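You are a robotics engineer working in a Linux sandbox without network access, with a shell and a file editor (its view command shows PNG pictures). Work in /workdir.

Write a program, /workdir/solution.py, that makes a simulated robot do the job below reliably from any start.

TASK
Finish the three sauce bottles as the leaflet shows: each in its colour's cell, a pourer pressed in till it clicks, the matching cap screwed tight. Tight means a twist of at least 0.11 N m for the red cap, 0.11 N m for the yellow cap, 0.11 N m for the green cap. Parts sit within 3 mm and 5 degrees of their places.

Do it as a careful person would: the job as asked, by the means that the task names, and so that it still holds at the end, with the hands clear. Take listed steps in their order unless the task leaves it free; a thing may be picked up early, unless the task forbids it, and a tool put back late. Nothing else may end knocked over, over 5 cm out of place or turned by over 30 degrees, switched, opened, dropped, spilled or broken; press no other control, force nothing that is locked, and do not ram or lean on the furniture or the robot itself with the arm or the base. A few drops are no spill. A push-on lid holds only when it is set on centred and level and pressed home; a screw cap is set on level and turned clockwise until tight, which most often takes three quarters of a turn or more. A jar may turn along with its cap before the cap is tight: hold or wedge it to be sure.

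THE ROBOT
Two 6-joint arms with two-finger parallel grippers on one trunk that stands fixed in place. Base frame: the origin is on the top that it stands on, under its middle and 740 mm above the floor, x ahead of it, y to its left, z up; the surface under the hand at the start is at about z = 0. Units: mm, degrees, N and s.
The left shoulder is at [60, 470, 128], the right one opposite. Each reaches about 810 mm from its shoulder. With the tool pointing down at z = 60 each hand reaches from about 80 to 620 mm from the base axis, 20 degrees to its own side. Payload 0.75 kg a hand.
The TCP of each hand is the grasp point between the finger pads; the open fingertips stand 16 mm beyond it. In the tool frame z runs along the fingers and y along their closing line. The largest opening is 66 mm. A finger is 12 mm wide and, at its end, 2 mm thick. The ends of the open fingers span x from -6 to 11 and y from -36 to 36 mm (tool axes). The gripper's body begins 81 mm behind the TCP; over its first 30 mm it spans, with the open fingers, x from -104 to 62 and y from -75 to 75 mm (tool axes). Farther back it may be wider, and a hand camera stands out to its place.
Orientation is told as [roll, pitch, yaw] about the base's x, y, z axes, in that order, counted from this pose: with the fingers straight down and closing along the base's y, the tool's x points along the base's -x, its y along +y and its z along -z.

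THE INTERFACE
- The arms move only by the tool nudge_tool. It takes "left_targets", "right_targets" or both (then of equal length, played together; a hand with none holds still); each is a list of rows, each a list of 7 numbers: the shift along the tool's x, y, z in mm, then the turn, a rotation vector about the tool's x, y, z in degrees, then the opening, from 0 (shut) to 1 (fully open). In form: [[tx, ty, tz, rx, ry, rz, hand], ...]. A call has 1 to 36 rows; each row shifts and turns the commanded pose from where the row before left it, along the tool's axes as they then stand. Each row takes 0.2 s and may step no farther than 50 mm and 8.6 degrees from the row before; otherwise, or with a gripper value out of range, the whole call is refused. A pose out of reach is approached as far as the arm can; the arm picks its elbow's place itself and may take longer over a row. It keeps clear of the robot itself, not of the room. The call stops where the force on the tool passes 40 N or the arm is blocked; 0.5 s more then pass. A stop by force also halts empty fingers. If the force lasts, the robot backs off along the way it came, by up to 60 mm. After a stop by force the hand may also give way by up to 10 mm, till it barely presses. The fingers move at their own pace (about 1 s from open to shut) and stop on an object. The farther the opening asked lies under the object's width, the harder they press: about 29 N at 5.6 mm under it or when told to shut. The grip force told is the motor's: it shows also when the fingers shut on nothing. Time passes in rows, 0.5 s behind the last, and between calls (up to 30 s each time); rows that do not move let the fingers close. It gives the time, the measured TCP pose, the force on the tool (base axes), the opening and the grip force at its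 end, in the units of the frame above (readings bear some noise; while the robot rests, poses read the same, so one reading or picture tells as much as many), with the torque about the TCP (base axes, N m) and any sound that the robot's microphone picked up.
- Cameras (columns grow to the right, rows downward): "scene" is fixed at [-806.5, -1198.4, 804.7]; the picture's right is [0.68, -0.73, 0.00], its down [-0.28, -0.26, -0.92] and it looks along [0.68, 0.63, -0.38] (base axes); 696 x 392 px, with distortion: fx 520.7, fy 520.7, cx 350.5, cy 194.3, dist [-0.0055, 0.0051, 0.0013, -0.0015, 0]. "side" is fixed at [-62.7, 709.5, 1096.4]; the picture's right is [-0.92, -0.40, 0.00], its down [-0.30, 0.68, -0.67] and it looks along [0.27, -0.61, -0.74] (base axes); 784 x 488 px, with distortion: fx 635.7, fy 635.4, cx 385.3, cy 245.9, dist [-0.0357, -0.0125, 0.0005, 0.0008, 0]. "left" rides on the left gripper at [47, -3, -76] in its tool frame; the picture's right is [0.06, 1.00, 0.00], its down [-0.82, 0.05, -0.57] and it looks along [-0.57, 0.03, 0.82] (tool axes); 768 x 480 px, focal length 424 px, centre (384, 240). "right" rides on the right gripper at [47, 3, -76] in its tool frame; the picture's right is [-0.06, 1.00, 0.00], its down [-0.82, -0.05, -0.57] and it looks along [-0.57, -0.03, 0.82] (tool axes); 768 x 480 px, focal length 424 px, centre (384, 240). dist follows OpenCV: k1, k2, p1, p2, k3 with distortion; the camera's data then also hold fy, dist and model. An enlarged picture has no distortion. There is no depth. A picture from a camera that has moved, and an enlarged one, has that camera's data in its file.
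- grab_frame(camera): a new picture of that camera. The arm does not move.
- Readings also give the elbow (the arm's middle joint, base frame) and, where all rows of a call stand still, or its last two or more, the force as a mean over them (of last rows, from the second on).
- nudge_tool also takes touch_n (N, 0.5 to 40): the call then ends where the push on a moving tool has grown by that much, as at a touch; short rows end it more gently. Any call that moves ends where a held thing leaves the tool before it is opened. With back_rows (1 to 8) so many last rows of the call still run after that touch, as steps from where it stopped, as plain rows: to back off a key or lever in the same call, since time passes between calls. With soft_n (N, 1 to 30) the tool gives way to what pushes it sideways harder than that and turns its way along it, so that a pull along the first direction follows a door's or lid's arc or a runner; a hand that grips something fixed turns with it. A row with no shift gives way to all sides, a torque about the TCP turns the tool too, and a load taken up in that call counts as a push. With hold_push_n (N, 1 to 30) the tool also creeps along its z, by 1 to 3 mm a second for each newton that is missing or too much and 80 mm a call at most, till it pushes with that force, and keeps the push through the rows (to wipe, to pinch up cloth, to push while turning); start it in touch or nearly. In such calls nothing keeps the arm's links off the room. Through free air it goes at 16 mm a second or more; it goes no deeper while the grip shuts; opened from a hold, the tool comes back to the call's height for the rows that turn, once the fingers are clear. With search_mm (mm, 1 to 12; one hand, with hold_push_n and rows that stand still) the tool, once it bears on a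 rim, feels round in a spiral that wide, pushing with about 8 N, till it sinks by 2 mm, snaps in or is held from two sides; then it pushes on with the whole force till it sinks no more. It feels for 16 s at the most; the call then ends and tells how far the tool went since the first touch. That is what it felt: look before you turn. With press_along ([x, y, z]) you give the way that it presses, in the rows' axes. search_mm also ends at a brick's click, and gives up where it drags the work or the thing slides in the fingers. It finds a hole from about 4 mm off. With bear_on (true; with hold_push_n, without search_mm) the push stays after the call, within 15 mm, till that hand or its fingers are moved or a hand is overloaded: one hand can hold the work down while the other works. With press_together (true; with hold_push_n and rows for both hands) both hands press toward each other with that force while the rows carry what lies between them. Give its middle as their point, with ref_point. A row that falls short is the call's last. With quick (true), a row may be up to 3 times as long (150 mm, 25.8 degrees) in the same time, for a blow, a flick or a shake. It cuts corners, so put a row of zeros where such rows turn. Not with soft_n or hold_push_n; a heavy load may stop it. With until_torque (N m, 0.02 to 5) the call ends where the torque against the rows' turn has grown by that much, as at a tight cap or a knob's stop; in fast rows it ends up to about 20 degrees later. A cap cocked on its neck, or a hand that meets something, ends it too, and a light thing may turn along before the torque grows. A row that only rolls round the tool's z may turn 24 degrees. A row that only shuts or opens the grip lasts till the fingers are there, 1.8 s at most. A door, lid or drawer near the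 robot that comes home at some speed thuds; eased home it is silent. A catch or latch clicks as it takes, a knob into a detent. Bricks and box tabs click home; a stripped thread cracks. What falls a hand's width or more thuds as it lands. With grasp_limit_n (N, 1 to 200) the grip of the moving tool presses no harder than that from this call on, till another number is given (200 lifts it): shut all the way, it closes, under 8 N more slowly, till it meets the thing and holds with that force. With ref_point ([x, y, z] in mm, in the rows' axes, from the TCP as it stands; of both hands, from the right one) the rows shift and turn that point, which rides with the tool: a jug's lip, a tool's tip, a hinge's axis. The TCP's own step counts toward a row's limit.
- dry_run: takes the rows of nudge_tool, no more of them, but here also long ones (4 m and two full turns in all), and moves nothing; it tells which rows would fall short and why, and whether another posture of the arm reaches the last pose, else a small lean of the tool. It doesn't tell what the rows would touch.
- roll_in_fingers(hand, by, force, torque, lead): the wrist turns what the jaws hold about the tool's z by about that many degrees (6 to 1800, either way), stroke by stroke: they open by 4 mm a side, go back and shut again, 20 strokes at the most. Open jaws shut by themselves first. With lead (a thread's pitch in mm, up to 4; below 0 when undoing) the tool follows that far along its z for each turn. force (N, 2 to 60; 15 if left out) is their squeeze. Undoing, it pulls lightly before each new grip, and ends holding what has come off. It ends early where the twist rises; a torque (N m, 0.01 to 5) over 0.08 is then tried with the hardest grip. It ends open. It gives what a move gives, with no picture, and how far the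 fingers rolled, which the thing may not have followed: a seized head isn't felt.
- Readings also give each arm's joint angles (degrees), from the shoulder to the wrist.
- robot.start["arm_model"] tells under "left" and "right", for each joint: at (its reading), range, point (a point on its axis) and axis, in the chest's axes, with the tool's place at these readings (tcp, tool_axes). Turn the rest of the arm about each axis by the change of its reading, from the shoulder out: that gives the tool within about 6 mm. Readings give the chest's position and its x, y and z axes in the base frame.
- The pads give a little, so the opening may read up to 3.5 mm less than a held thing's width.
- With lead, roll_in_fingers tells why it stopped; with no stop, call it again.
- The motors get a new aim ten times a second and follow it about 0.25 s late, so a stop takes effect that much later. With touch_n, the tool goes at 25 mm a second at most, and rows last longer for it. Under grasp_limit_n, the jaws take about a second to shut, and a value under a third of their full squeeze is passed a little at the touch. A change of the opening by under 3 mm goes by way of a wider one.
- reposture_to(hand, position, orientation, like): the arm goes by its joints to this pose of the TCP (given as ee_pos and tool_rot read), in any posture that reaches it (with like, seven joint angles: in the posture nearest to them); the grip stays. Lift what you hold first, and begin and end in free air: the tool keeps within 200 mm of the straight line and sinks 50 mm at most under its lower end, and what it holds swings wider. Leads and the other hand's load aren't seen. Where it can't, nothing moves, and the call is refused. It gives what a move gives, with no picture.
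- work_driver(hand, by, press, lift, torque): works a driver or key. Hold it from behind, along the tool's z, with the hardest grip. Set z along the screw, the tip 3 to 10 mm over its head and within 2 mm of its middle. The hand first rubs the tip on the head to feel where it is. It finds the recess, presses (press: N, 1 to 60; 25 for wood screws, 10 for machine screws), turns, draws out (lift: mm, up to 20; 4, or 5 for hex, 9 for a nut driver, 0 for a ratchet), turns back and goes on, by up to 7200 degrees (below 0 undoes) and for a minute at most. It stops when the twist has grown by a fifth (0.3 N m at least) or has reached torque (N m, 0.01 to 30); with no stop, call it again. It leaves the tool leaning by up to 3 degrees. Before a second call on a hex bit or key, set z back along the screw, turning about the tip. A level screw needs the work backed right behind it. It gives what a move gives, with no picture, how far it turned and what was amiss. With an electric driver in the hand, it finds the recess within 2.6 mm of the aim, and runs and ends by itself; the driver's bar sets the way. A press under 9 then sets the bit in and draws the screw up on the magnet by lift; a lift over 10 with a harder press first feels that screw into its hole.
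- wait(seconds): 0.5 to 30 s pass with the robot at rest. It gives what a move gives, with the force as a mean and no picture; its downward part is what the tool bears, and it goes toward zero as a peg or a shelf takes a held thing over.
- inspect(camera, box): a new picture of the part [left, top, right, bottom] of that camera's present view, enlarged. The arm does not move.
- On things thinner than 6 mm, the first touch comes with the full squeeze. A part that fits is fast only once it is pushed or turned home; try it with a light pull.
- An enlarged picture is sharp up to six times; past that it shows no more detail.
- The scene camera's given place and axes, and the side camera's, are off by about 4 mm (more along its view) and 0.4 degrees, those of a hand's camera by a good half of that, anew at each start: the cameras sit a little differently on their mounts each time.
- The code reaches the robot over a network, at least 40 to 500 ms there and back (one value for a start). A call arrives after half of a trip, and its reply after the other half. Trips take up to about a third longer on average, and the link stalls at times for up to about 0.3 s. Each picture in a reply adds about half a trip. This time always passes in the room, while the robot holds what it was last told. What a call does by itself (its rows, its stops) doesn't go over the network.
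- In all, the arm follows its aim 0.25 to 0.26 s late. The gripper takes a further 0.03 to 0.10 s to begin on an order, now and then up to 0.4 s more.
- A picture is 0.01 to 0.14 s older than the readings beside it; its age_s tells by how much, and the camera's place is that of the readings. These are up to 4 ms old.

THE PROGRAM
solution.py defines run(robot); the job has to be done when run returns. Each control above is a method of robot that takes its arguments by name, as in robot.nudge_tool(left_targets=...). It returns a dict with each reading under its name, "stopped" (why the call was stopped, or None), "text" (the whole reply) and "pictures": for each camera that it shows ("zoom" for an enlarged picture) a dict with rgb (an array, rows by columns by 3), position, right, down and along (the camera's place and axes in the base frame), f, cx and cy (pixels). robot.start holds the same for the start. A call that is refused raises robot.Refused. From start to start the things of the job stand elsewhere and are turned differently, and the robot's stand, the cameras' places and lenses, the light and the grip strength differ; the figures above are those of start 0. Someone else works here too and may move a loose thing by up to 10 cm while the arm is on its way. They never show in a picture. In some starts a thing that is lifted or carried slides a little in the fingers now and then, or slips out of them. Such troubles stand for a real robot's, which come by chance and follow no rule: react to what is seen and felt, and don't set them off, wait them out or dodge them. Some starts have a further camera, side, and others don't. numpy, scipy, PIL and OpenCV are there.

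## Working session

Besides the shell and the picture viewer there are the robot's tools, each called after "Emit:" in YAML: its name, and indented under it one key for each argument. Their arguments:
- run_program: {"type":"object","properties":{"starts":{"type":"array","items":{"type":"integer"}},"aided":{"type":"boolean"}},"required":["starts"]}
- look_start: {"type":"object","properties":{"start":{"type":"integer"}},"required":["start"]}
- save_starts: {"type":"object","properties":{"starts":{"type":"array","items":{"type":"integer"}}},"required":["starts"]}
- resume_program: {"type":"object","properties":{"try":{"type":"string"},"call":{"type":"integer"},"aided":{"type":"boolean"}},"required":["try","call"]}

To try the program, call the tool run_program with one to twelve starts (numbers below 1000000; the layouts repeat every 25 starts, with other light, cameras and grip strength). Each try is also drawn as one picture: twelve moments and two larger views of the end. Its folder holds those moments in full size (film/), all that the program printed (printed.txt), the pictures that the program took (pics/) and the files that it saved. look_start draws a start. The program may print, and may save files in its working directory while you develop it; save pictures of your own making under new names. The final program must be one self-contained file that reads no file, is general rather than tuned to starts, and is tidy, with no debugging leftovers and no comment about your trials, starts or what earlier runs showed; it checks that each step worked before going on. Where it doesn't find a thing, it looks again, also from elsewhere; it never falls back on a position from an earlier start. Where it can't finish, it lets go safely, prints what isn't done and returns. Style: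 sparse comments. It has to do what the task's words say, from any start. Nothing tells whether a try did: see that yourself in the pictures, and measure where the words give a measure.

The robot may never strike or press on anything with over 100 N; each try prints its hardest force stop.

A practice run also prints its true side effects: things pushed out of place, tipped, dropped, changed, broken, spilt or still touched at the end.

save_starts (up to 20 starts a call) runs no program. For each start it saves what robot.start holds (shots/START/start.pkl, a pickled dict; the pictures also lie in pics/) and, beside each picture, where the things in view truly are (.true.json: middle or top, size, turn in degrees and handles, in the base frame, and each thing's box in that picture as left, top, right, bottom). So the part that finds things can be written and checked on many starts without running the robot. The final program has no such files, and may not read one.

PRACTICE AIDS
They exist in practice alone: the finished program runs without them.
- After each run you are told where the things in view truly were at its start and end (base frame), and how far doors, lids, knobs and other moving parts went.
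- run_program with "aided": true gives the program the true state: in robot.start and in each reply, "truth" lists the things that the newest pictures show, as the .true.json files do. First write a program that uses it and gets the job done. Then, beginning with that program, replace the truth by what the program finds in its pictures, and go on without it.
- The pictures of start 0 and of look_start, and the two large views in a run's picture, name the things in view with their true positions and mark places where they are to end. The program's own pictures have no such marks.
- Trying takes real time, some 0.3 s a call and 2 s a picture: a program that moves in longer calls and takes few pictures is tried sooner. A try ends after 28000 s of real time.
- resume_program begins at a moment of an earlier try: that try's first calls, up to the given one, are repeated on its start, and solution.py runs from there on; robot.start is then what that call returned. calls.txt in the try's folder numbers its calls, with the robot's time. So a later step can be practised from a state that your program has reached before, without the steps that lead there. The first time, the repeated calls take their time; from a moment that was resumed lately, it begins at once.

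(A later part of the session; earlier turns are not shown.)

```bash
cd /workdir; cat src/e_parts.py src/f_room.py
```

```text
# ---------------------------------------------------------------- the parts

def lathe(*profile):
    return np.concatenate([ring(r, z) for r, z in profile])


def rounded_box(half, corner, *levels):
    rim = ring(1, 0, 16) @ rz(11.25).T
    return np.concatenate([rim * corner + np.sign(rim) * (half - corner) + UP * z for z in levels])


class Shape:
    """A kind of part, z up from its foot.

    pieces: convex, with their colours (None: the part's own); solids, balls: its bulk at rest and in the hand;
    width, opening: of the fingers on it and before; grips: how far they pass its axis, and how low they reach;
    slant: how far from its axis the hand may come when fitting it; rests: tilts at which it can be let go;
    level: the height of its foot when fitted; entry: how far above that it is still free;
    sure: the share of its edges that must show for it to count as seen.
    """

    def __init__(self, name, height, radius, pieces, solids, balls, width, opening, grips, slant, rests, level, entry,
                 sure):
        self.name, self.height, self.radius, self.pieces, self.solids = name, height, radius, pieces, solids
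        self.width, self.opening, self.grips, self.slant = width, opening, grips, slant
        self.rests, self.level, self.entry, self.sure = rests, level, entry, sure
        self.middle, self.points = UP * height / 2, np.concatenate([points for points, _ in pieces])
        self.balls = np.array([(0, 0, z, r) for z, r in balls], float)

    def solids_at(self, T):
        return [(T @ pose(UP * z), half) for z, half in self.solids]


BOTTLE = Shape('bottle', 112., 21., [(rounded_box(20.8, 3, 1, 80), None), (lathe((10.7, 97), (10.7, 112)), PALE)],
               solids=[(44, (21, 21, 44)), (100, (11.5, 12))], balls=[(20, 29), (45, 29), (70, 29), (103, 14)],
               width=42, opening=60, grips=[(14, 53)], slant=25, rests=(0, 90), level=12.3, entry=38, sure=.36)
POURER = Shape('pourer', 24., 10.2, [(lathe((6, 0), (7.3, 1.5), (7.3, 9)), PALE), (lathe((10.2, 9), (10.2, 11)), PALE),
                                     (lathe((6.5, 11), (6.5, 21.5), (4, 24)), PALE)],
               solids=[(12, (7, 12)), (10, (10.2, 1))], balls=[(11, 12)],
               width=13, opening=27, grips=[(6, 11.8), (3.5, 11.8)], slant=25, rests=(0, 6, 12, 69), level=115.3,
               entry=12, sure=.45)
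CAP = Shape('cap', 35., 15.5, [(lathe((15.3, 0), (15.3, 33), (14, 35)), None)],
            solids=[(17.5, (15.5, 17.5))], balls=[(13, 18), (22, 18)],
            width=31, opening=47, grips=[(12, 7), (8, 13)], slant=5, rests=(0, 7, 14, 90), level=108.8, entry=33, sure=.45)
ORDER = [BOTTLE, POURER, CAP]


class Part:
    """A loose part has its pose in the base frame, one in the caddy its seat in the caddy's."""

    def __init__(self, room, shape, cell):
        self.room, self.shape, self.cell, self.colour = room, shape, cell, PALE if shape is POURER else cell
        self.loose, self.seat, self.lost_at, self.done, self.rounds = None, None, None, False, 0

    def lose(self, near):
        self.loose, self.seat, self.lost_at, self.done = None, None, near, False

    @property
    def T(self):
        return self.loose if self.seat is None else self.room.caddy @ self.seat

    @property
    def centre(self):
        return apply(self.T, self.shape.middle)

    @property
    def beneath(self):
        """The finished parts under it, from the bottle up."""
        return [part for shape in ORDER[:ORDER.index(self.shape)] for part in self.room.parts
                if part.shape is shape and part.cell == self.cell and part.done]

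    @property
    def home(self):
        """Where it belongs, in the caddy's frame."""
        x, y = CELL_X[self.cell], 0
        for part in self.beneath:
            x, y, _ = apply(part.seat, UP * part.shape.height)
        return pose([x, y, self.shape.level])

    def __str__(self):
        return f'{self.shape.name} of the {COLOURS[self.cell]} cell'


LABEL_AT, LABEL_OUT = rectangle_edges((0, 56.7, 21.2), (16.2, 12.4), (8, 5))
FACES = [rz(90 * k) @ np.array([[0, 0, 1.], [1, 0, 0], [0, 1, 0]]) for k in range(4)]


def label_edges(view, T):
    """Like outline, for the white fields on those faces of a bottle that are turned to the camera."""
    for face in FACES:
        F = T @ pose(R=face)
        P = apply(F, LABEL_AT)
        if unit(view.T[:3, 3] - P.mean(0)) @ F[:3, 2] > .2:
            out = LABEL_OUT @ F[:3, :3].T
            yield P, *view.normals(P, out @ skew(F[:3, 2]), out), np.full(len(P), PALE)


def outline(view, shape, colour, T):
    """Points of a part's silhouette: their places, pixels, normals and colours."""
    hulls, found = [], []
    for points, own in shape.pieces:
        P = apply(T, points)
        if ((P - view.T[:3, 3]) @ view.T[:3, 2]).min() < 15:
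            return None
        xy = view.project(P)
        k = cv2.convexHull(xy.astype(np.float32), returnPoints=False)[:, 0]
        k = np.append(k, k[0])
        sides = xy[k[1:]] - xy[k[:-1]]
        lengths = np.hypot(*sides.T) + 1e-9
        normals = sides[:, ::-1] * [1, -1] / lengths[:, None]
        marks = np.append(0, np.cumsum(lengths))
        n = int(min(max(marks[-1] / 5, 14), 70))
        at = (np.arange(n) + .5) * marks[-1] / n
        i = np.searchsorted(marks, at) - 1
        P = P[k[i]] + ((at - marks[i]) / lengths[i])[:, None] * (P[k[i + 1]] - P[k[i]])
        hulls.append((normals, (normals * xy[k[:-1]]).sum(1)))
        found.append((P, view.project(P), normals[i], np.full(n, colour if own is None else own)))
    for j, (P, xy, normals, colours) in enumerate(found):
        free = np.ones(len(P), bool)
        for i, (n, c) in enumerate(hulls):
            if i != j:
                free &= ((xy + 2 * normals) @ n.T - c).max(1) > 0
        found[j] = P[free], xy[free], normals[free], colours[free]
    if shape is BOTTLE:
        found += label_edges(view, T)
    return [np.concatenate(column) for column in zip(*found)]


def fit_part(views, part, T, spread, reaches, plain=0., play=.7):
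    """Refines a part's pose on its edges.

    spread tells how far the pose may be off (mm and degrees, along the last three columns' axes if it is a matrix);
    all views but the last may be off by play. The share tells how many of the edges were found in their places.
    """
    middle, n = pose(part.shape.middle), len(views)
    start = T = T @ middle
    weak = np.diag(np.r_[np.zeros(6), 1 / .3 ** 2, np.full(2 * n - 2, 1 / play ** 2), 400, 400])
    weak[:6, :6] = np.diag(1 / np.square(spread)) if np.ndim(spread) == 1 else np.linalg.inv(spread @ spread.T)
    extra = np.zeros(2 * n + 1)
    for reach in reaches:
        rows, shown = [], np.zeros(n)
        for k, view in enumerate(views):
            edge = outline(view, part.shape, part.colour, T @ inv(middle))
            if edge is None:
                continue
            P, xy, normals, colours = edge
            scale = view.f / norm(T[:3, 3] - view.T[:3, 3])
            pixels = int(min(max(reach * scale, 2), 30))
            A = np.zeros((len(P), 2 * n + 10))
            A[:, :6], A[:, 6], A[:, 7 + 2 * k:9 + 2 * k] = view.slopes(P, normals, T[:3, 3]), 1, normals * scale
            xy = xy + normals * (A[:, 6:-3] @ extra)[:, None]
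            ok, A[:, -3] = view.borders(xy, normals, colours, pixels, plain)
            A[:, -2:] = max(.25 * pixels, .6), k
            clear = (sample(view.labels, xy + normals * [[[4]], [[-4]]], True) != HIDDEN).all(0)
            clear &= ~view.behind(part.room.caddy, P)
            shown[k] = clear.sum()
            rows.append(A[ok & clear])
        if sum(map(len, rows)) < 10:
            return None
        A = np.concatenate(rows)
        A, (y, width, owner), x = A[:, :-3], A[:, -3:].T, np.zeros(2 * n + 7)
        drift = np.r_[gap(start, T), extra]
        for _ in range(5):
            w = 1 / (1 + ((y - A @ x) / width) ** 2) / (1 + width)
            H = A.T @ (A * w[:, None]) + weak
            x = np.linalg.solve(H, A.T @ (w * y) - weak @ drift)
        T, extra = moved(T, x), extra + x[6:]
    counts = np.bincount(owner.astype(int), np.exp(-((y - A @ x) / 1.2) ** 2), n)
    return dict(T=T @ inv(middle), share=counts.sum() / (shown.sum() + 10), last=counts[-1] / (shown[-1] + 5))


# On top of a part (a bottle's rim, the hole in a pourer): radii of bright circles, of dark ones, and the least contrast.
CIRCLES = {BOTTLE: ((8.8, 9.5, 10.2), (7.7, 11.4), .08), POURER: ((2.1, 2.9), (.5, 1), .3)}


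def find_top(views, shape, T, heights=(0,)):
    """Shifts an upright part's pose till the circles on its top show best; the share tells how far round they do."""
    *circles, least = CIRCLES[shape]
    images, best = [np.log(view.rgb.min(2) + np.float32(25)) for view in views], np.zeros(3)
    for spots in (grid(*[np.arange(-4, 4.1, .5)] * 2, heights), grid(*[np.arange(-.6, .61, .15)] * 2, [0])):
        spots = spots + best
        bright, dark = [np.mean([[sample(image, view.project(apply(T, spots[:, None] + ring(r, shape.height, 24))))
                                  for view, image in zip(views, images)] for r in radii], 0) for radii in circles]
        k = np.tanh((bright - dark) / .8).mean((0, 2)).argmax()
        best = spots[k]
    return dict(T=T @ pose(best), share=float(np.median((bright[:, k] - dark[:, k] > least).mean(1))))


# ---------------------------------------------------------------- the room

def finger_points():
    levels = [-57, -48, -38, -29, -21, -14, -7, 0, 6, 11, 16]
    sections = zip(levels, np.interp(levels, [-50, -38, -20, 0, 16], [-28, -22, -15, -7, -1.5]),
                   np.interp(levels, [-50, -38, -20, 0, 16], [28, 22, 17, 12, 9]),
                   np.interp(levels, [-48, -40, -20, 0, 16], [45, 27, 18, 9, 2]))
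    return np.array([(x, y, z, 0) for z, a, b, thick in sections for x in (a, (a + b) / 2, b) for y in (0, thick)])


FINGER = finger_points()
# Balls (x, y, z, radius) that cover the rail, the two cameras and the wrist.
PALM = np.array([(x, y, -88, 22) for x in (-23, 17) for y in (-63, -32, 0, 32, 63)] +
                [(51, -12, -82, 18), (51, 12, -82, 18), (-96, 0, -116, 33), (-62, 0, -116, 33)] +
                [(0, 0, z, 46) for z in (-130, -165, -200)], float)
LEAFLET_LEAN, CLOTH_TOP = 26., 50.


def hand_balls(opening):
    finger = FINGER + [0, opening / 2, 0, 0]
    return np.concatenate([finger, finger * [1, -1, 1, 1], PALM])


def solid_distance(points, solids):
    """Signed distance to the nearest of boxes (pose, three half sizes) and cylinders (pose, radius, half height)."""
    frames = np.array([T for T, _ in solids])
    halves = np.array([half if len(half) == 3 else (half[0], np.inf, half[1]) for _, half in solids])
    axes = frames[:, :3, :3].transpose(2, 0, 1)
    x, y, z = abs(axes @ points.reshape(-1, 3).T - (axes * frames[:, :3, 3]).sum(2, keepdims=True))
    x = np.where(np.isinf(halves[:, 1:2]), np.sqrt(x * x + y * y), x)
    x, y, z = x - halves[:, :1], y - halves[:, 1:2], z - halves[:, 2:]
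    outside = np.sqrt(np.maximum(x, 0) ** 2 + np.maximum(y, 0) ** 2 + np.maximum(z, 0) ** 2)
    return (outside + np.minimum(np.maximum(np.maximum(x, y), z), 0)).min(0).reshape(points.shape[:-1])


class Room:
    """What is known to stand on the table."""

    def __init__(self):
        self.caddy, self.leaflet, self.cloth, self.seen, self.boards = None, None, None, None, []
        self.parts = [Part(self, shape, cell) for shape in (CAP, BOTTLE, POURER) for cell in COLOURS]

    def solids(self, skip=()):
        """The leaflet's frame has its origin amid its foot line and x pointing away from the robot."""
        foot, width = (pose([465, 0, 0]), 370) if self.leaflet is None else (self.leaflet, 214)
        found = [(pose(), (58, 75)), (pose(), (38, 130)), (pose([-10, 0, 0]), (28, 700)),
                 (foot @ pose(R=ry(LEAFLET_LEAN)) @ pose([60, 0, 130]), (64, width, 172))]
        found += [(pose([55, y, 0]), half) for y in (-470, 470) for half in ((110, 25), (75, 170))] + self.boards
        if self.caddy is not None:
            found.append((self.caddy @ pose(UP * CADDY_TOP / 2), (*CADDY_HALF, CADDY_TOP / 2)))
        for part in self.parts:
            if part.T is not None and part not in skip:
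                found += part.shape.solids_at(part.T)
        return found

    def distance(self, points, skip=(), cloth=False):
        """From each point to the nearest thing other than the table; a cloth counts as 8 mm away at the least."""
        d = solid_distance(points, self.solids(skip))
        if cloth and self.cloth is not None:
            d = np.minimum(d, np.maximum(map_at(self.cloth, points), points[..., 2] - CLOTH_TOP) + 8)
        return d

    def clearance(self, arm, qs, opening=None, skip=()):
        """How near hand, forearm and load come to anything at each set of joint angles.

        With an opening given the hand is at work: then its load, and the table under its fingers, don't count.
        """
        balls = hand_balls(opening or arm.opening)
        if arm.held and not opening:
            load = arm.held.shape.balls
            balls = np.r_[balls, np.c_[apply(arm.hold, load[:, :3]), load[:, 3]]]
        points = []
        for q in qs:
            joints = arm.joint_axes(q)
            forearm = np.linspace(joints[0][2], joints[0][3], 6)[1:5]
            points.append(np.r_[apply(arm.corrected(joints[2], joints) @ arm.fingers, balls[:, :3]), forearm])
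        points, radii = np.array(points), np.r_[balls[:, 3], np.full(4, 40)]
        height = np.where(bool(opening) & (radii == 0), np.inf, points[..., 2])
        return (np.minimum(self.distance(points, (*skip, arm.held), True), height) - radii).min(1)

    def leeway(self, arm, qs):
        """By how much a way through joint angles keeps its distance; less is asked of it near its ends."""
        path = [qs[0]]
        for a, b in zip(qs, qs[1:]):
            n = int(abs((b - a) / [2.5, 2.5, 3, 7, 7, 12]).max()) + 1
            path += [a + (b - a) * (k + 1) / n for k in range(n)]
        tips = np.array([arm.joint_axes(q)[2][:3, 3] for q in path])
        d = self.clearance(arm, path)
        asked = np.minimum(d[0] + .15 * np.linalg.norm(tips - tips[0], axis=1),
                           d[-1] + .15 * np.linalg.norm(tips - tips[-1], axis=1))
        return (d - np.minimum(asked, 24) + 2).min()

    def route(self, arm, goal):
        """Joint angles that lead to goal by the lowest clear way, or None."""
        best = -10, None
        for first, last in ((0, 0), (0, 50), (50, 0), (50, 50), (110, 0), (0, 110), (110, 110), (180, 60),
                            (60, 180), (180, 180), (260, 260)):
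            vias = [raised(arm, arm.q, first), raised(arm, goal, last), goal]
            vias = [q for q in vias if q is not None]
            leeway = self.leeway(arm, [arm.q] + vias)
            if leeway >= 0:
                return vias
            best = max(best, (leeway, vias), key=lambda pair: pair[0])
        return best[1]


def raised(arm, q, height):
    """Joint angles with the hand that much higher, drawn in as far as it must be."""
    T = arm.tool_at(q)
    inward = unit((arm.shoulder - T[:3, 3]) * [1, 1, 0])
    for back in (0, .15, .3, .5, .8) if height else ():
        q = arm.joints_for(shifted(T, (UP + inward * back) * height))
        if q is not None:
            return q
    return None


ATTITUDES = [rz(yaw) @ ry(-tilt) @ rx(roll) @ DOWN for yaw in range(-150, 151, 30)
             for tilt in (-15, 0, 18) for roll in (-20, 0, 20)]
SIGHT = unit([-.4, 0, .92])


def outlooks(arm, point, distance):
    """The reachable postures that show a point from that far, each with its line of sight."""
    facing = rz(heading(point - arm.shoulder))
    for R in ATTITUDES:
        R = facing @ R
        q = arm.joints_for(pose(point - R @ (SIGHT * distance + arm.mount[:3, 3]), R), 6)
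        if q is not None:
            yield q, R @ SIGHT


def travel(a, b):
    return abs((a - b) * [1, 1, 1, .6, .6, .4]).max()
```

```bash
cd /workdir; cat src/g_find.py src/h_plan.py
```

```text
# ---------------------------------------------------------------- finding things

STEP = 4.
TABLE_LOW, TABLE_HIGH = np.array([60., -620.]), np.array([680., 620.])


def block(low, high, heights):
    axes = [np.arange(a, b, STEP) for a, b in zip(low, high)]
    return np.stack(np.meshgrid(*axes, heights, indexing='ij'), -1).astype(np.float32)


def map_at(image, points):
    """Reads a map of the table."""
    cell = np.clip(((points[..., :2] - TABLE_LOW) / STEP).round().astype(int), 0, np.subtract(image.shape, 1))
    return image[cell[..., 0], cell[..., 1]]


def class_shares(views, caddy, points):
    """For each class and point of a block, the share of the pictures that show that class there."""
    counts = np.zeros((8, *points.shape[:3]), np.uint8)
    for view in views:
        ground = points[:, :, 0]
        shown = (np.linalg.norm(ground - view.T[:3, 3], axis=2) < 640) & (view.labels_at(ground) != HIDDEN)
        if shown.any():
            columns = points[shown].reshape(-1, points.shape[2], 3)
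            labels = np.full(points.shape[:3], HIDDEN, np.uint8)
            labels[shown] = np.concatenate([np.where(view.behind(caddy, P), HIDDEN, view.labels_at(P))
                                            for P in np.array_split(columns, len(columns) // 4000 + 1)])
            for c in (WOOD, RED, YELLOW, GREEN, PALE, BLUE):
                counts[c] += labels == c
    return counts / np.maximum(counts.sum(0), 2.5, dtype=np.float32)


def find_slab(image, edge, out, allowed):
    """The place on a map of the table where an outline is most plainly brighter inside than outside."""
    best = -9, None
    for yaw in np.arange(-35, 35, 1.):
        kernel = np.zeros((121, 121), np.float32)
        for d in (-6, -3, 3, 6):
            cells = ((edge + d * out) @ rz(yaw).T / STEP).round().astype(int) + 60
            np.add.at(kernel, (cells[:, 0], cells[:, 1]), -np.sign(d) / (2 * len(edge)))
        scores = cv2.filter2D(image.astype(np.float32), -1, kernel, borderType=cv2.BORDER_REPLICATE) * allowed
        if scores.max() > best[0]:
            at = TABLE_LOW + STEP * np.array(np.unravel_index(scores.argmax(), scores.shape))
            best = scores.max(), pose([*at, 0], rz(yaw))
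    return best


def map_table(room, views):
    """Finds the leaflet and the two boards."""
    points = block(TABLE_LOW, TABLE_HIGH, [3.])
    shares, points = class_shares(views, room.caddy, points)[..., 0], points[:, :, 0]
    edge, out = rectangle_edges((30, 0, 0), (30, 210), (4, 40))
    front = out[:, 0] < .5
    score, T = find_slab(shares[PALE], edge[front], out[front], points[..., 0] > 400)
    room.leaflet = T if score > .45 else None
    levels = []
    for view in views:
        xy = view.project(points + UP * 5)
        wood, level = sample(view.labels, xy, True) == WOOD, np.log(sample(view.rgb, xy)[..., 1] + 10.)
        if wood.sum() > 500:
            levels.append(np.ma.array(level - np.median(level[wood]), mask=~wood))
    level = np.ma.median(np.ma.array(levels), axis=0).filled(0)
    room.boards = []
    for half, side in (((120, 50), 1), ((110, 75), -1)):
        score, T = find_slab(np.clip(level / .25, -.3, 1), *rectangle_edges((0, 0, 0), half, (30, 15)),
                             side * points[..., 1] > 0)
        if score > .4:
            room.boards.append((T, (*half, 10)))
        if score > .4 and side < 0:
            rings = min((apply(T, grid([-77, 0, 77], [y], [0])) for y in (-37, 37)),
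                        key=lambda at: map_at(level, at[:, None] + ring(9, 0, 8)).mean())
            room.boards += [(pose(at), (14, 20)) for at in rings]


def map_cloths(room, views):
    """Finds what else covers the table."""
    points = block(TABLE_LOW, TABLE_HIGH, [3.])
    shares, points = class_shares(views, room.caddy, points)[..., 0], points[:, :, 0]
    covered = (shares[WOOD] < .3) & (shares.sum(0) > .3) & (room.distance(points + UP * 15) > 12)
    room.cloth = ndimage.distance_transform_edt(~ndimage.binary_opening(covered, np.ones((7, 7)))) * STEP
    room.seen = shares.sum(0) > .7


def resting_ways(shape):
    """Ways in which a cap or a pourer may stand or lie."""
    if shape is CAP:
        return [np.eye(3)] + [rz(yaw) @ ry(90) for yaw in range(0, 180, 30)]
    return [np.eye(3), rx(180)] + [rz(yaw) @ ry(90) for yaw in range(0, 360, 45)]


# Spots on a bottle's faces: four on the white field, six on the colour.
SKIN = np.array([[rz(90 * k) @ (21, y, z) for z in (52, 66, 74, 30, 12) for y in (-10, 10)] for k in range(4)])


def skin_scores(views, part, poses):
    """How well a bottle's labels and colour show for each of many poses."""
    P = np.einsum('nij,fkj->nfki', poses[:, :3, :3], SKIN) + poses[:, None, None, :3, 3]
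    out = np.einsum('nij,fj->nfi', poses[:, :3, :3], SKIN.mean(1) * [1, 1, 0] / 21)
    hits, seen = np.zeros((2, *P.shape[:3]))
    for view in views:
        sight = view.T[:3, 3] - P[:, :, 0]
        facing = (sight * out).sum(2) > .25 * np.linalg.norm(sight, axis=2)
        labels = view.labels_at(P.reshape(len(P), -1, 3)).reshape(P.shape[:3])
        shown = facing[..., None] & (labels != HIDDEN) & ~view.behind(part.room.caddy, P)
        seen += shown
        hits += shown & (labels == [PALE] * 4 + [part.colour] * 6)
    return np.prod([hits[..., k].sum((1, 2)) / (seen[..., k].sum((1, 2)) + 2)
                    for k in (slice(0, 4), slice(4, 6), slice(6, 10))], axis=0)


def best_fit(views, part, guesses, reaches):
    """Fits from several starts; upright is given the benefit of the doubt."""
    fits = filter(None, [fit_part(views, part, T, (6, 6, 6, 15, 15, 15), reaches) for T in guesses])
    return max(fits, key=lambda fit: fit['share'] + .04 * (fit['T'][2, 2] > .97), default=None)


class Search:
    """Looks for parts in a block of space."""

    def __init__(self, room, views, low, high):
        self.room, self.views = room, views
        self.points = block(low, high, np.arange(2, 124, STEP))
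        self.shares = class_shares(views, room.caddy, self.points)

    def read(self, colour, points):
        cell = ((points - self.points[0, 0, 0]) / STEP).round().astype(int)
        within = ((cell >= 0) & (cell < self.points.shape[:3])).all(-1)
        return (self.shares[colour][tuple(np.moveaxis(cell * within[..., None], -1, 0))] * within).mean(-1)

    def views_of(self, point):
        views = [view for view in self.views if view.labels_at(point[None])[0] != HIDDEN
                 and not view.behind(self.room.caddy, point)]
        return sorted(views, key=lambda view: -norm(view.T[:3, 3] - point))[-6:]

    def seeds(self, part):
        """Places where the part's colour stands out from what is about it."""
        own, n = self.shares[part.colour], 3 if part.shape is POURER else 5
        peak = ndimage.uniform_filter(own, n) - .7 * ndimage.uniform_filter(own, 2 * n + 5, mode='constant')
        peak[:, :, 23 if part.shape is BOTTLE else 17:] = 0
        tops = (peak == ndimage.maximum_filter(peak, (2 * n + 1, 2 * n + 1, 61))) & (peak > .15)
        spots = self.points[tops].astype(float)
        worth = peak[tops] + .7 * self.read(WOOD, spots[:, None] * [1, 1, 0] + ring(2 * part.shape.radius + 8, 6, 12))
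        spots = spots[np.argsort(-worth)]
        return [spot for spot in spots[self.room.distance(spots + UP * 12, [part]) > 1] if len(self.views_of(spot)) > 1]

    def bottle_guesses(self, part, seed):
        """The likeliest ways for a bottle to stand or lie at a seed."""
        core, neck = lathe((13, 10), (13, 34), (13, 78))[::6], lathe((5, 104))[::8]
        around = lathe((12, -9), (33, 10), (33, 45), (33, 76))[::6]
        spots = grid(np.arange(-20, 21, 5), np.arange(-20, 21, 5), (0, 10)) + seed * [1, 1, 0]

        def placings(R, count):
            feet = spots - R[:, 2] * [22, 22, 0] - UP * (BOTTLE.pieces[0][0] @ R[2]).min()
            inside, top, outside = [feet[:, None] + points @ R.T for points in (core, neck, around)]
            score = self.read(part.colour, inside) + .5 * self.read(PALE, top) - .7 * self.read(part.colour, outside)
            return [pose(foot, R) for foot in feet[np.argsort(-score)[:count]]]

        lying = [ry(tilt) for tilt in (25, 47, 69, 90, 100)] + [ry(90) @ rz(45)]
        lying = np.array([T for yaw in range(0, 360, 12) for R in lying for T in placings(rz(yaw) @ R, 6)])
        likeliest = lying[np.argsort(-skin_scores(self.views_of(seed), part, lying))[:3]]
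        return [placings(rz(yaw), 1)[0] for yaw in (0, 30, 60)] + list(likeliest)

    def find(self, part):
        """The pose of a part among the things that are not yet known, or None."""
        best = dict(share=part.shape.sure)
        for seed in self.seeds(part)[:10]:
            if part.shape is BOTTLE:
                guesses = self.bottle_guesses(part, seed)
            else:
                guesses = [pose(seed - R @ part.shape.middle, R) for R in resting_ways(part.shape)]
            views = self.views_of(seed)
            fit = best_fit(views, part, guesses, (8, 5, 3, 2, 1))
            if fit and fit['share'] > best['share']:
                best = fit if self.room.distance(apply(fit['T'], part.shape.middle), [part]) > 3 else best
            if best['share'] > 1.33 * part.shape.sure:
                break
        return best.get('T')


# ---------------------------------------------------------------- planning

PAD = np.array([(np.interp(z, [-20, 0, 16], edge), 0, z) for z in TIP - np.arange(45.)
                for edge in ([-15, -7, -1.5], [17, 12, 9])])
DIAGONAL, STEP_COST, LYING_COST = 57., 100., 140.
Hold = collections.namedtuple('Hold', 'T slant width opening cost')


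def holds(shape):
    """The ways in which a part can sit in the fingers."""
    for slant in np.arange(-112.5, 113, 7.5):
        R = ry(slant) @ DOWN
        for rank, (depth, low) in enumerate(shape.grips):
            pinch = np.array([0 if shape is CAP and not slant else 3.5, 0, TIP - depth])
            pad = (PAD - pinch) @ R
            T = pose(pinch - R[:, 2] * (low - pad[abs(pad[:, 0]) < shape.radius - 1, 2].min()), R)
            yield Hold(T, abs(slant), shape.width, shape.opening, 6 * rank)
            if shape is BOTTLE:
                yield Hold(T @ pose(R=rz(45)), abs(slant), DIAGONAL, FULL_OPEN, 40)


def drawn_back(tool, shape, hold):
    """The tool's pose, so far back that its fingers are clear of the part."""
    return tool @ pose(-UP * min(TIP - apply(hold, shape.points)[:, 2].min() + 12, 75))


def aligned(tool, hold, T, shape):
    """The tool's pose, turned as little as may be, that brings the part it holds to T."""
    R = (tool @ hold)[:3, :3]
    R = swing(R[:, 2], T[:3, 2]) @ R
    if shape is BOTTLE:
        R = turn(-T[:3, 2] * wrap(heading(T[:3, :3].T @ R[:, 0]), 90)) @ R
    return pose(T[:3, 3], R) @ inv(hold)


def cheapest(costs, judge, limit=np.inf, patience=40):
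    """The least sum of a first cost and what judge(index, room left) adds to it, and its index."""
    best, order = None, np.flatnonzero(costs < limit)
    for k in order[np.argsort(costs.flat[order])]:
        k = np.unravel_index(k, costs.shape)
        if costs[k] > limit - 1 or not patience:
            break
        total = costs[k] + judge(k, limit - costs[k])
        patience -= total < np.inf
        if total < limit:
            limit, best = total, k
    return (np.inf, None) if best is None else (limit, best)


def first_costs(arm, tools, opening, spare=SPARE):
    """What the postures for many tool poses cost; those out of reach or in the table are barred."""
    tilt = np.degrees(np.arccos(np.clip(-tools[..., 2, 2], -1, 1)))
    ends = (tools[..., 2, 3] + tools[..., 2, :3] @ [3.7, 0, TIP] - 5.3 * abs(tools[..., 2, 0])
            - (opening / 2 + 2) * abs(tools[..., 2, 1]))
    palm = (tools[..., 2, 3:] + tools[..., 2, :3] @ PALM[:, :3].T - PALM[:, 3]).min(-1)
    q, left = arm.rough_joints(tools)
    leeway = arm.leeway(np.where(np.arange(6) == 2, np.maximum(q, 30), q))
    cost = (tilt ** 2 / 100 + np.maximum(48 - q[..., 2], 0) + .04 * abs(q[..., 3]) + .02 * abs(q[..., 5])
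            + np.maximum(15 - leeway, 0))
    return np.where((tilt < 62) & (ends > .5) & (palm > 2.5) & (left > spare) & (leeway > -3), cost, np.inf)


def spins(step):
    return np.array([pose(R=rz(a)) for a in range(0, 360, step)])


class Plan:
    """Chooses how to take a part and where to bring it: to its place, or to a spot from which it can get there."""

    def __init__(self, arms, part):
        self.room, self.arms, self.part, self.place = part.room, arms, part, part.room.caddy @ part.home
        self.shape, self.holds = part.shape, list(holds(part.shape))
        self.spins = spins(90 if self.shape is BOTTLE else 15)
        self.direct = np.array([[self.to_place(arm, hold)[0] for hold in self.holds] for arm in arms])
        self.prospects = {}

    def strain(self, arm, poses, opening, skip=()):
        """What speaks against passing through poses."""
        qs = [arm.reach(T) for T in poses]
        if any(q is None for q in qs):
            return np.inf
        free = self.room.clearance(arm, qs, opening, (self.part, *skip)).min()
        return max(16 - free, 0) ** 2 / 6 if free > 2.5 else np.inf

    def to_place(self, arm, hold):
        """The cost of fitting the part from this hold, and the tool's pose when it is home."""
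        if hold.slant > self.shape.slant or hold.width != self.shape.width:
            return np.inf, None
        tools = self.place @ self.spins @ inv(hold.T)
        if self.shape is CAP:
            q, spare = arm.rough_joints(tools)
            costs = first_costs(arm, tools, hold.opening, -10) + 8 * np.maximum(22 - spare, 0) + .06 * (q[:, 5] + 180)
        else:
            costs = first_costs(arm, pose(UP * self.shape.entry) @ tools, hold.opening) + hold.slant / 2
        ups = [0, self.shape.entry + 15]
        cost, k = cheapest(costs, lambda k, _: self.strain(
            arm, [shifted(tools[k], UP * up) for up in ups] + [drawn_back(tools[k], self.shape, hold.T)],
            hold.opening, self.part.beneath))
        return cost, None if k is None else tools[k]

    def grasps(self, T, onward, judge=lambda *_: 0, limit=np.inf):
        """The best grasp of the part at T, given what each arm and hold will cost further on."""
        if self.shape is not BOTTLE:
            T = pose(T[:3, 3], rz(heading(T[:3, 2])) @ ry(angle(T[:3, 2], UP)))
        tools = T @ self.spins[:, None] @ np.array([inv(hold.T) for hold in self.holds])
        openings, own = np.array([(hold.opening, hold.cost) for hold in self.holds]).T
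        costs = np.array([first_costs(arm, tools, openings) for arm in self.arms])
        costs += own + onward[:, None] + 60 * tools[..., 2, 1] ** 2

        def judge_grasp(k, room):
            arm, hold, tool = self.arms[k[0]], self.holds[k[2]], tools[k[1:]]
            poses = [tool, drawn_back(tool, self.shape, hold.T), shifted(tool, UP * 25)]
            cost = self.strain(arm, poses, hold.opening, () if self.part.seat is None else self.part.beneath)
            return cost + judge(k[0], k[2], room - cost) if cost < room else np.inf

        cost, k = cheapest(costs, judge_grasp, limit)
        return (cost, None, None, None) if k is None else (cost, self.arms[k[0]], self.holds[k[2]], tools[k[1:]])

    def prospect(self, T):
        """Roughly what it would cost to fit the part from T."""
        slants = np.array([hold.slant for hold in self.holds])
        steps = 1 + np.isinf(self.direct).all(1)[:, None] + (slants > 53) + (slants > 83)
        return self.grasps(T, np.minimum(self.direct, STEP_COST * steps + np.minimum(slants, 53) ** 2 / 100))[0]

    def spots(self):
        """Bare places on the table, what each costs for its want of room, and the prospect of standing there."""
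        points = grid(np.arange(110, 471, 10), np.arange(-480, 481, 10), [0])
        free = np.minimum(self.free(points), 85) * map_at(self.room.seen, points)
        chosen = []
        for k in np.argsort(.02 * abs(points[:, 1]) - free):
            near = np.linalg.norm(points[chosen] - points[k], axis=1) < 25 + .2 * abs(points[k, 1])
            if free[k] > self.shape.radius + 16 and not near.any():
                chosen.append(k)
        prospects = [self.prospect(pose(points[k])) for k in chosen]
        return points[chosen], (85 - free[chosen]) ** 2 / 150, np.array(prospects)

    def free(self, points):
        return np.minimum(self.room.distance(points * [1, 1, 0], [self.part]), map_at(self.room.cloth, points))

    def set_downs(self, arm, hold):
        """The part's poses for all spots and ways to set it down from a hold, and their first costs."""
        spots, costs, prospects = self.spots
        upright = swing(DOWN @ hold.T[:3, 2], UP) @ DOWN @ hold.T[:3, :3]
        tilts = np.array(sorted({sign * rest for rest in self.shape.rests for sign in (-1, 1)}))
        ways = [ry(tilt) @ upright for tilt in tilts]
        ways = [pose(-R @ self.shape.middle * [1, 1, 0] - UP * (self.shape.points @ R[2]).min(), R) for R in ways]
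        poses = np.reshape([pose(spot) for spot in spots], (-1, 1, 1, 4, 4)) @ spins(30)[:, None] @ ways
        costs = costs + .01 * np.linalg.norm(spots - self.part.centre, axis=1)
        costs = costs[:, None] + np.where(abs(tilts) > 45, LYING_COST, tilts ** 2 / 12 + prospects[:, None])
        return poses, costs[:, None] + first_costs(arm, poses @ inv(hold.T), hold.opening)

    def to_table(self, arm, hold, limit=np.inf):
        """The cost of setting the part down from this hold and going on from there, and the tool's pose for it."""
        poses, costs = self.set_downs(arm, hold)

        def judge(k, room):
            T, tool, balls = poses[k], poses[k] @ inv(hold.T), self.shape.balls
            lying, key = T[2, 2] < .7, (k[0], round(heading(T[:3, 2]) / 30) % 12, hold.width)
            if lying and key not in self.prospects:
                tight = (self.free(apply(T, balls[:, :3])) - balls[:, 3]).min() < 12
                self.prospects[key] = np.inf if tight else max(self.prospect(T) - LYING_COST, 0)
            cost = self.prospects[key] if lying else 0
            if cost < room:
                cost += self.strain(arm, [tool, drawn_back(tool, self.shape, hold.T), shifted(tool, UP * 30)], hold.opening)
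            return cost

        cost, k = cheapest(costs, judge, limit, 25)
        return cost, None if k is None else poses[k] @ inv(hold.T)

    def choose(self, favourite=None):
        """The best arm, hold and tool pose to take the part with."""
        shunned = np.array([[25 * (favourite not in (None, arm))] for arm in self.arms])
        cost, *grasp = self.grasps(self.part.T, self.direct + shunned)
        if cost < STEP_COST:
            return grasp
        least = np.array([[self.set_downs(arm, hold)[1].min(initial=np.inf) for hold in self.holds] for arm in self.arms])
        known = {}

        def judge(i, j, room):
            if (i, j) not in known:
                known[i, j] = self.to_table(self.arms[i], self.holds[j], least[i, j] + room + 20)[0] - least[i, j]
            return known[i, j]

        detour, *first = self.grasps(self.part.T, STEP_COST + least + shunned, judge, cost)
        if min(cost, detour) == np.inf:
            raise Trouble('no way to take it')
        return first if detour < cost else grasp


def standing(T):
    """The upright pose on the table that a leaning part drops into."""
    return pose(T[:3, 3] * [1, 1, 0], swing(T[:3, 2], UP) @ T[:3, :3])
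```

```bash
cd /workdir; cat src/i_rig.py
```

```text
# ---------------------------------------------------------------- looking about

SURVEY, HOLLOW = [(330, 430), (210, 170), (420, 170)], .15


def levelled(T):
    """Takes a pose that is all but upright to be so."""
    return pose(T[:3, 3], swing(T[:3, 2], UP) @ T[:3, :3]) if angle(T[:3, 2], UP) < 4.5 else T


def flipped(T, shape):
    return T @ about(shape.middle, rx(180))


def hollowness(view, T):
    """How much darker than its rim the foot of a cap is; None if it doesn't show."""
    rim, inside = apply(T, ring(13.6, 0)), apply(T, lathe((3, 0), (6, 0), (9, 0)))
    if unit(view.T[:3, 3] - T[:3, 3]) @ T[:3, 2] > -.35 or (view.labels_at(rim) == HIDDEN).mean() > .2:
        return None
    rim, inside = [sample(view.rgb, view.project(P)[None])[0].max(1) + 10. for P in (rim, inside)]
    return float(np.log(np.median(rim) / np.percentile(inside, 30)))


class Rig:
    """Both arms, and what their cameras show."""

    def __init__(self, robot):
        self.robot, self.room, self.clicked, self.surveys = robot, Room(), False, 0
        self.arms = [Arm(side, self, robot.start) for side in ('left', 'right')]
        self.calibration, self.parked = Calibration(self.arms), []

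    def call(self, name, **arguments):
        reply = getattr(self.robot, name)(**arguments)
        for arm in self.arms:
            arm.read(reply)
        self.clicked |= bool(re.search('heard:.*(snap|click)', reply['text']))
        return reply

    def move(self, arm, q, **options):
        for step in (40, 20, 12):
            vias = None if q is None else self.room.route(arm, q)
            if vias is None:
                raise Trouble('no clear way')
            if not arm.swing_to(vias, step, rest=1, **options)['stopped']:
                return
            arm.line(shifted(arm.tool, UP * 40))
        raise Trouble('stopped on the way')

    def park(self, arm):
        if arm not in self.parked:
            self.move(arm, arm.joints_for(pose([230, -430 * arm.sign, 280], DOWN)), grip=FULL_OPEN)
            self.parked.append(arm)

    def go(self, arm, q, **options):
        """Takes an arm to joint angles, with the other one out of the way."""
        self.park(self.arms[arm is self.arms[0]])
        self.parked = [other for other in self.parked if other is not arm]
        self.move(arm, q, **options)

    def look(self, arm):
        view = arm.look()
        if arm.held:
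            self.watch_hold(arm, view)
        self.watch_caddy(view)
        return view

    def watch_hold(self, arm, view):
        """Measures how the part sits in the fingers, and hides it in the picture."""
        part, axes = arm.held, np.kron(np.eye(2), view.tool[:3, :3])
        fits = [fit_part([view], part, view.tool @ arm.hold, axes * spread, reaches, .5) for spread, reaches in
                (((.8, .4, .6, .4, 1.2, .6), (2, 1.5, 1, 1)), ((3, .4, 6, .4, 10, .6), (8, 6, 4, 3, 2, 1, 1)))]
        kept, slid = [fit['share'] if fit else 0 for fit in fits]
        if max(kept, slid) > .3:
            arm.hold = inv(view.tool) @ fits[int(slid > kept + .12)]['T']
        for points, _ in part.shape.pieces:
            view.hide(cv2.convexHull(view.project(apply(view.tool @ arm.hold, points)).astype(np.float32)))

    def watch_caddy(self, view):
        """Notes where the picture shows the caddy, and learns the arm's errors from it."""
        found, calibration = spot_caddy(view), self.calibration
        fit = calibration.places and fit_caddy(view, inv(calibration.caddy) @ view.T, (12, 8, 4, 2, 2))
        if found and (not fit or found['count'] > fit['count'] + 10):
            fit = found
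        if fit and fit['whole']:
            if not calibration.places or calibration.weigh(view, fit)[0] > 40 > 2 * calibration.weigh(view, fit, True)[0]:
                calibration.new_place(on_table(view.T @ inv(fit['camera'])))
                calibration.add(view, fit)
            elif not view.arm.held and calibration.weigh(view, fit)[0] < 40:
                calibration.add(view, fit)
            self.room.caddy = calibration.caddy
            view.place()
        if fit and fit['fair']:
            surprise, camera = calibration.weigh(view, fit)
            view.over_caddy = camera if surprise < 40 else None

    def caddy_in(self, view):
        """The caddy's pose as it is seen from a view."""
        return self.room.caddy if view.over_caddy is None else view.T @ inv(view.over_caddy)

    def visit(self, arm, point, distance, merit, floor):
        """Takes a picture of a point from the clear posture of most merit; None if there is none."""
        for scale in (1, 1.3, 1.7):
            options = sorted(outlooks(arm, point, distance * scale), key=lambda option: -merit(*option))
            for q, _ in options:
                if (arm.tool_at(q)[2, 3] > floor and self.room.clearance(arm, [q])[0] > 30
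                        and self.room.route(arm, q) is not None):
                    self.go(arm, q, grip=None if arm.held else FULL_OPEN)
                    return self.look(arm)
        return None

    def vantage(self, arm, view, tool, points):
        """Joint angles level with a pose, from which points show past the fingers and their load as they are in view."""
        def merit(q):
            T = arm.tool_at(q)
            return (view.labels_at(points, T @ inv(view.tool) @ view.T) != HIDDEN).mean() - .002 * norm(gap(T, tool))

        qs = [arm.reach(shifted(tool, d), 15) for d in grid(*[range(-96, 97, 12)] * 2, [0])]
        qs = sorted((q for q in qs if q is not None), key=merit, reverse=True)
        return next((q for q in qs if self.room.clearance(arm, [q])[0] > 12), None)

    def inspect(self, arm, point, distance, count, floor=0):
        """Pictures of a point from different sides."""
        views = []

        def merit(q, sight):
            apart = min([45] + [angle(sight, point - view.T[:3, 3]) for view in views])
            return apart - .15 * travel(q, arm.q) - max(angle(sight, -UP) - 28, 0)

        for _ in range(count):
            views += filter(None, [self.visit(arm, point, distance, merit, floor)])
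        for view in views:
            view.place()
        return views

    def calibrate(self, arm):
        """Looks at the caddy from the postures that tell most about an arm's errors."""
        tried = []

        def merit(q, _):
            apart = min([25] + [travel(q, other) for other in tried])
            return self.calibration.gain(arm, q) - .02 * travel(q, arm.q) + .3 * apart

        while len(tried) < 4 or len(tried) < 11 and sum(s[0] is arm for s in self.calibration.sightings) < 7:
            self.visit(arm, self.room.caddy[:3, 3] + UP * CADDY_TOP, (300, 250)[len(tried) % 2], merit, 170)
            tried.append(arm.q)

    def survey(self):
        """Looks over the whole table, each time from other places, and finds all that is loose on it."""
        room, views, offset = self.room, [], rz(140 * self.surveys)[:, 0] * 50 * bool(self.surveys)
        for arm in sorted(self.arms, key=lambda arm: abs(arm.tool[1, 3]), reverse=True):
            own = [view for x, y in SURVEY for view in self.inspect(arm, offset + (x, -arm.sign * y, 0), 400, 3, 170)]
            if not self.surveys and len(own) > 3:
                arm.fingers = find_fingers(own)
            views += own
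        self.surveys += 1
        if room.caddy is None:
            raise Trouble('the caddy was not found')
        for arm in sorted(self.arms, key=lambda arm: arm in self.parked):
            if sum(s[0] is arm for s in self.calibration.sightings) < 7 or room.seen is None:
                self.calibrate(arm)
        for view in views:
            view.place()
        map_table(room, views)
        search, loose = Search(room, views, TABLE_LOW, TABLE_HIGH), [part for part in room.parts if part.seat is None]
        for part in loose:
            part.loose = None
        for part in loose:
            part.loose = search.find(part)
        pourers = sorted((part for part in loose if part.shape is POURER and part.T is not None),
                         key=lambda part: (room.caddy @ part.home)[1, 3])
        for part, T in zip(pourers, sorted((part.T for part in pourers), key=lambda T: T[1, 3])):
            part.loose = T
        map_cloths(room, views)

    def find_again(self, part):
        """Looks for a part about the place where it was lost, and then everywhere."""
        if part.lost_at is not None:
            near = np.clip(part.lost_at * [1, 1, 0], [150, -500, 0], [520, 500, 0])
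            views = self.inspect(self.arms[int(near[1] < 0)], near, 340, 4, 150)
            part.loose = Search(self.room, views, near[:2] - 170, near[:2] + 170).find(part)
        if part.loose is None:
            self.survey()
        if part.loose is None:
            raise Trouble('not found')

    def examine(self, arm, part):
        """Measures a loose part from close by; gives the pictures."""
        shape, before = part.shape, part.centre
        views = self.inspect(arm, before + UP * 8, 160 + .7 * shape.height, 3, 100 + before[2])
        guesses = [part.T, flipped(part.T, shape)]
        if shape is not BOTTLE:
            guesses += [pose(before - R @ shape.middle, R) for R in resting_ways(shape)]
        fit = best_fit(views, part, guesses, (8, 5, 3, 2, 1, 1))
        if not fit or fit['share'] < shape.sure * (.7 if norm(apply(fit['T'], shape.middle) - before) < 4 else 1):
            part.lose(before)
            raise Trouble('it is not where it was')
        part.loose = fit['T']
        if shape is CAP:
            part.loose = self.open_end_first(arm, part, views)
        return views

    def open_end_first(self, arm, part, views):
        """A cap's pose, with its foot at the open end."""
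        ends = [part.T, flipped(part.T, CAP)]
        for _ in range(3):
            shown = [[h for h in (hollowness(view, T) for view in views) if h is not None] for T in ends]
            if any(shown):
                foot, top = [np.mean(values) if values else HOLLOW for values in shown]
                return ends[int(top > foot)]
            views += filter(None, [self.visit(arm, part.centre, 190, lambda q, sight: abs(sight @ part.T[:3, 2]), 80)])
        raise Trouble('its open end does not show')
```

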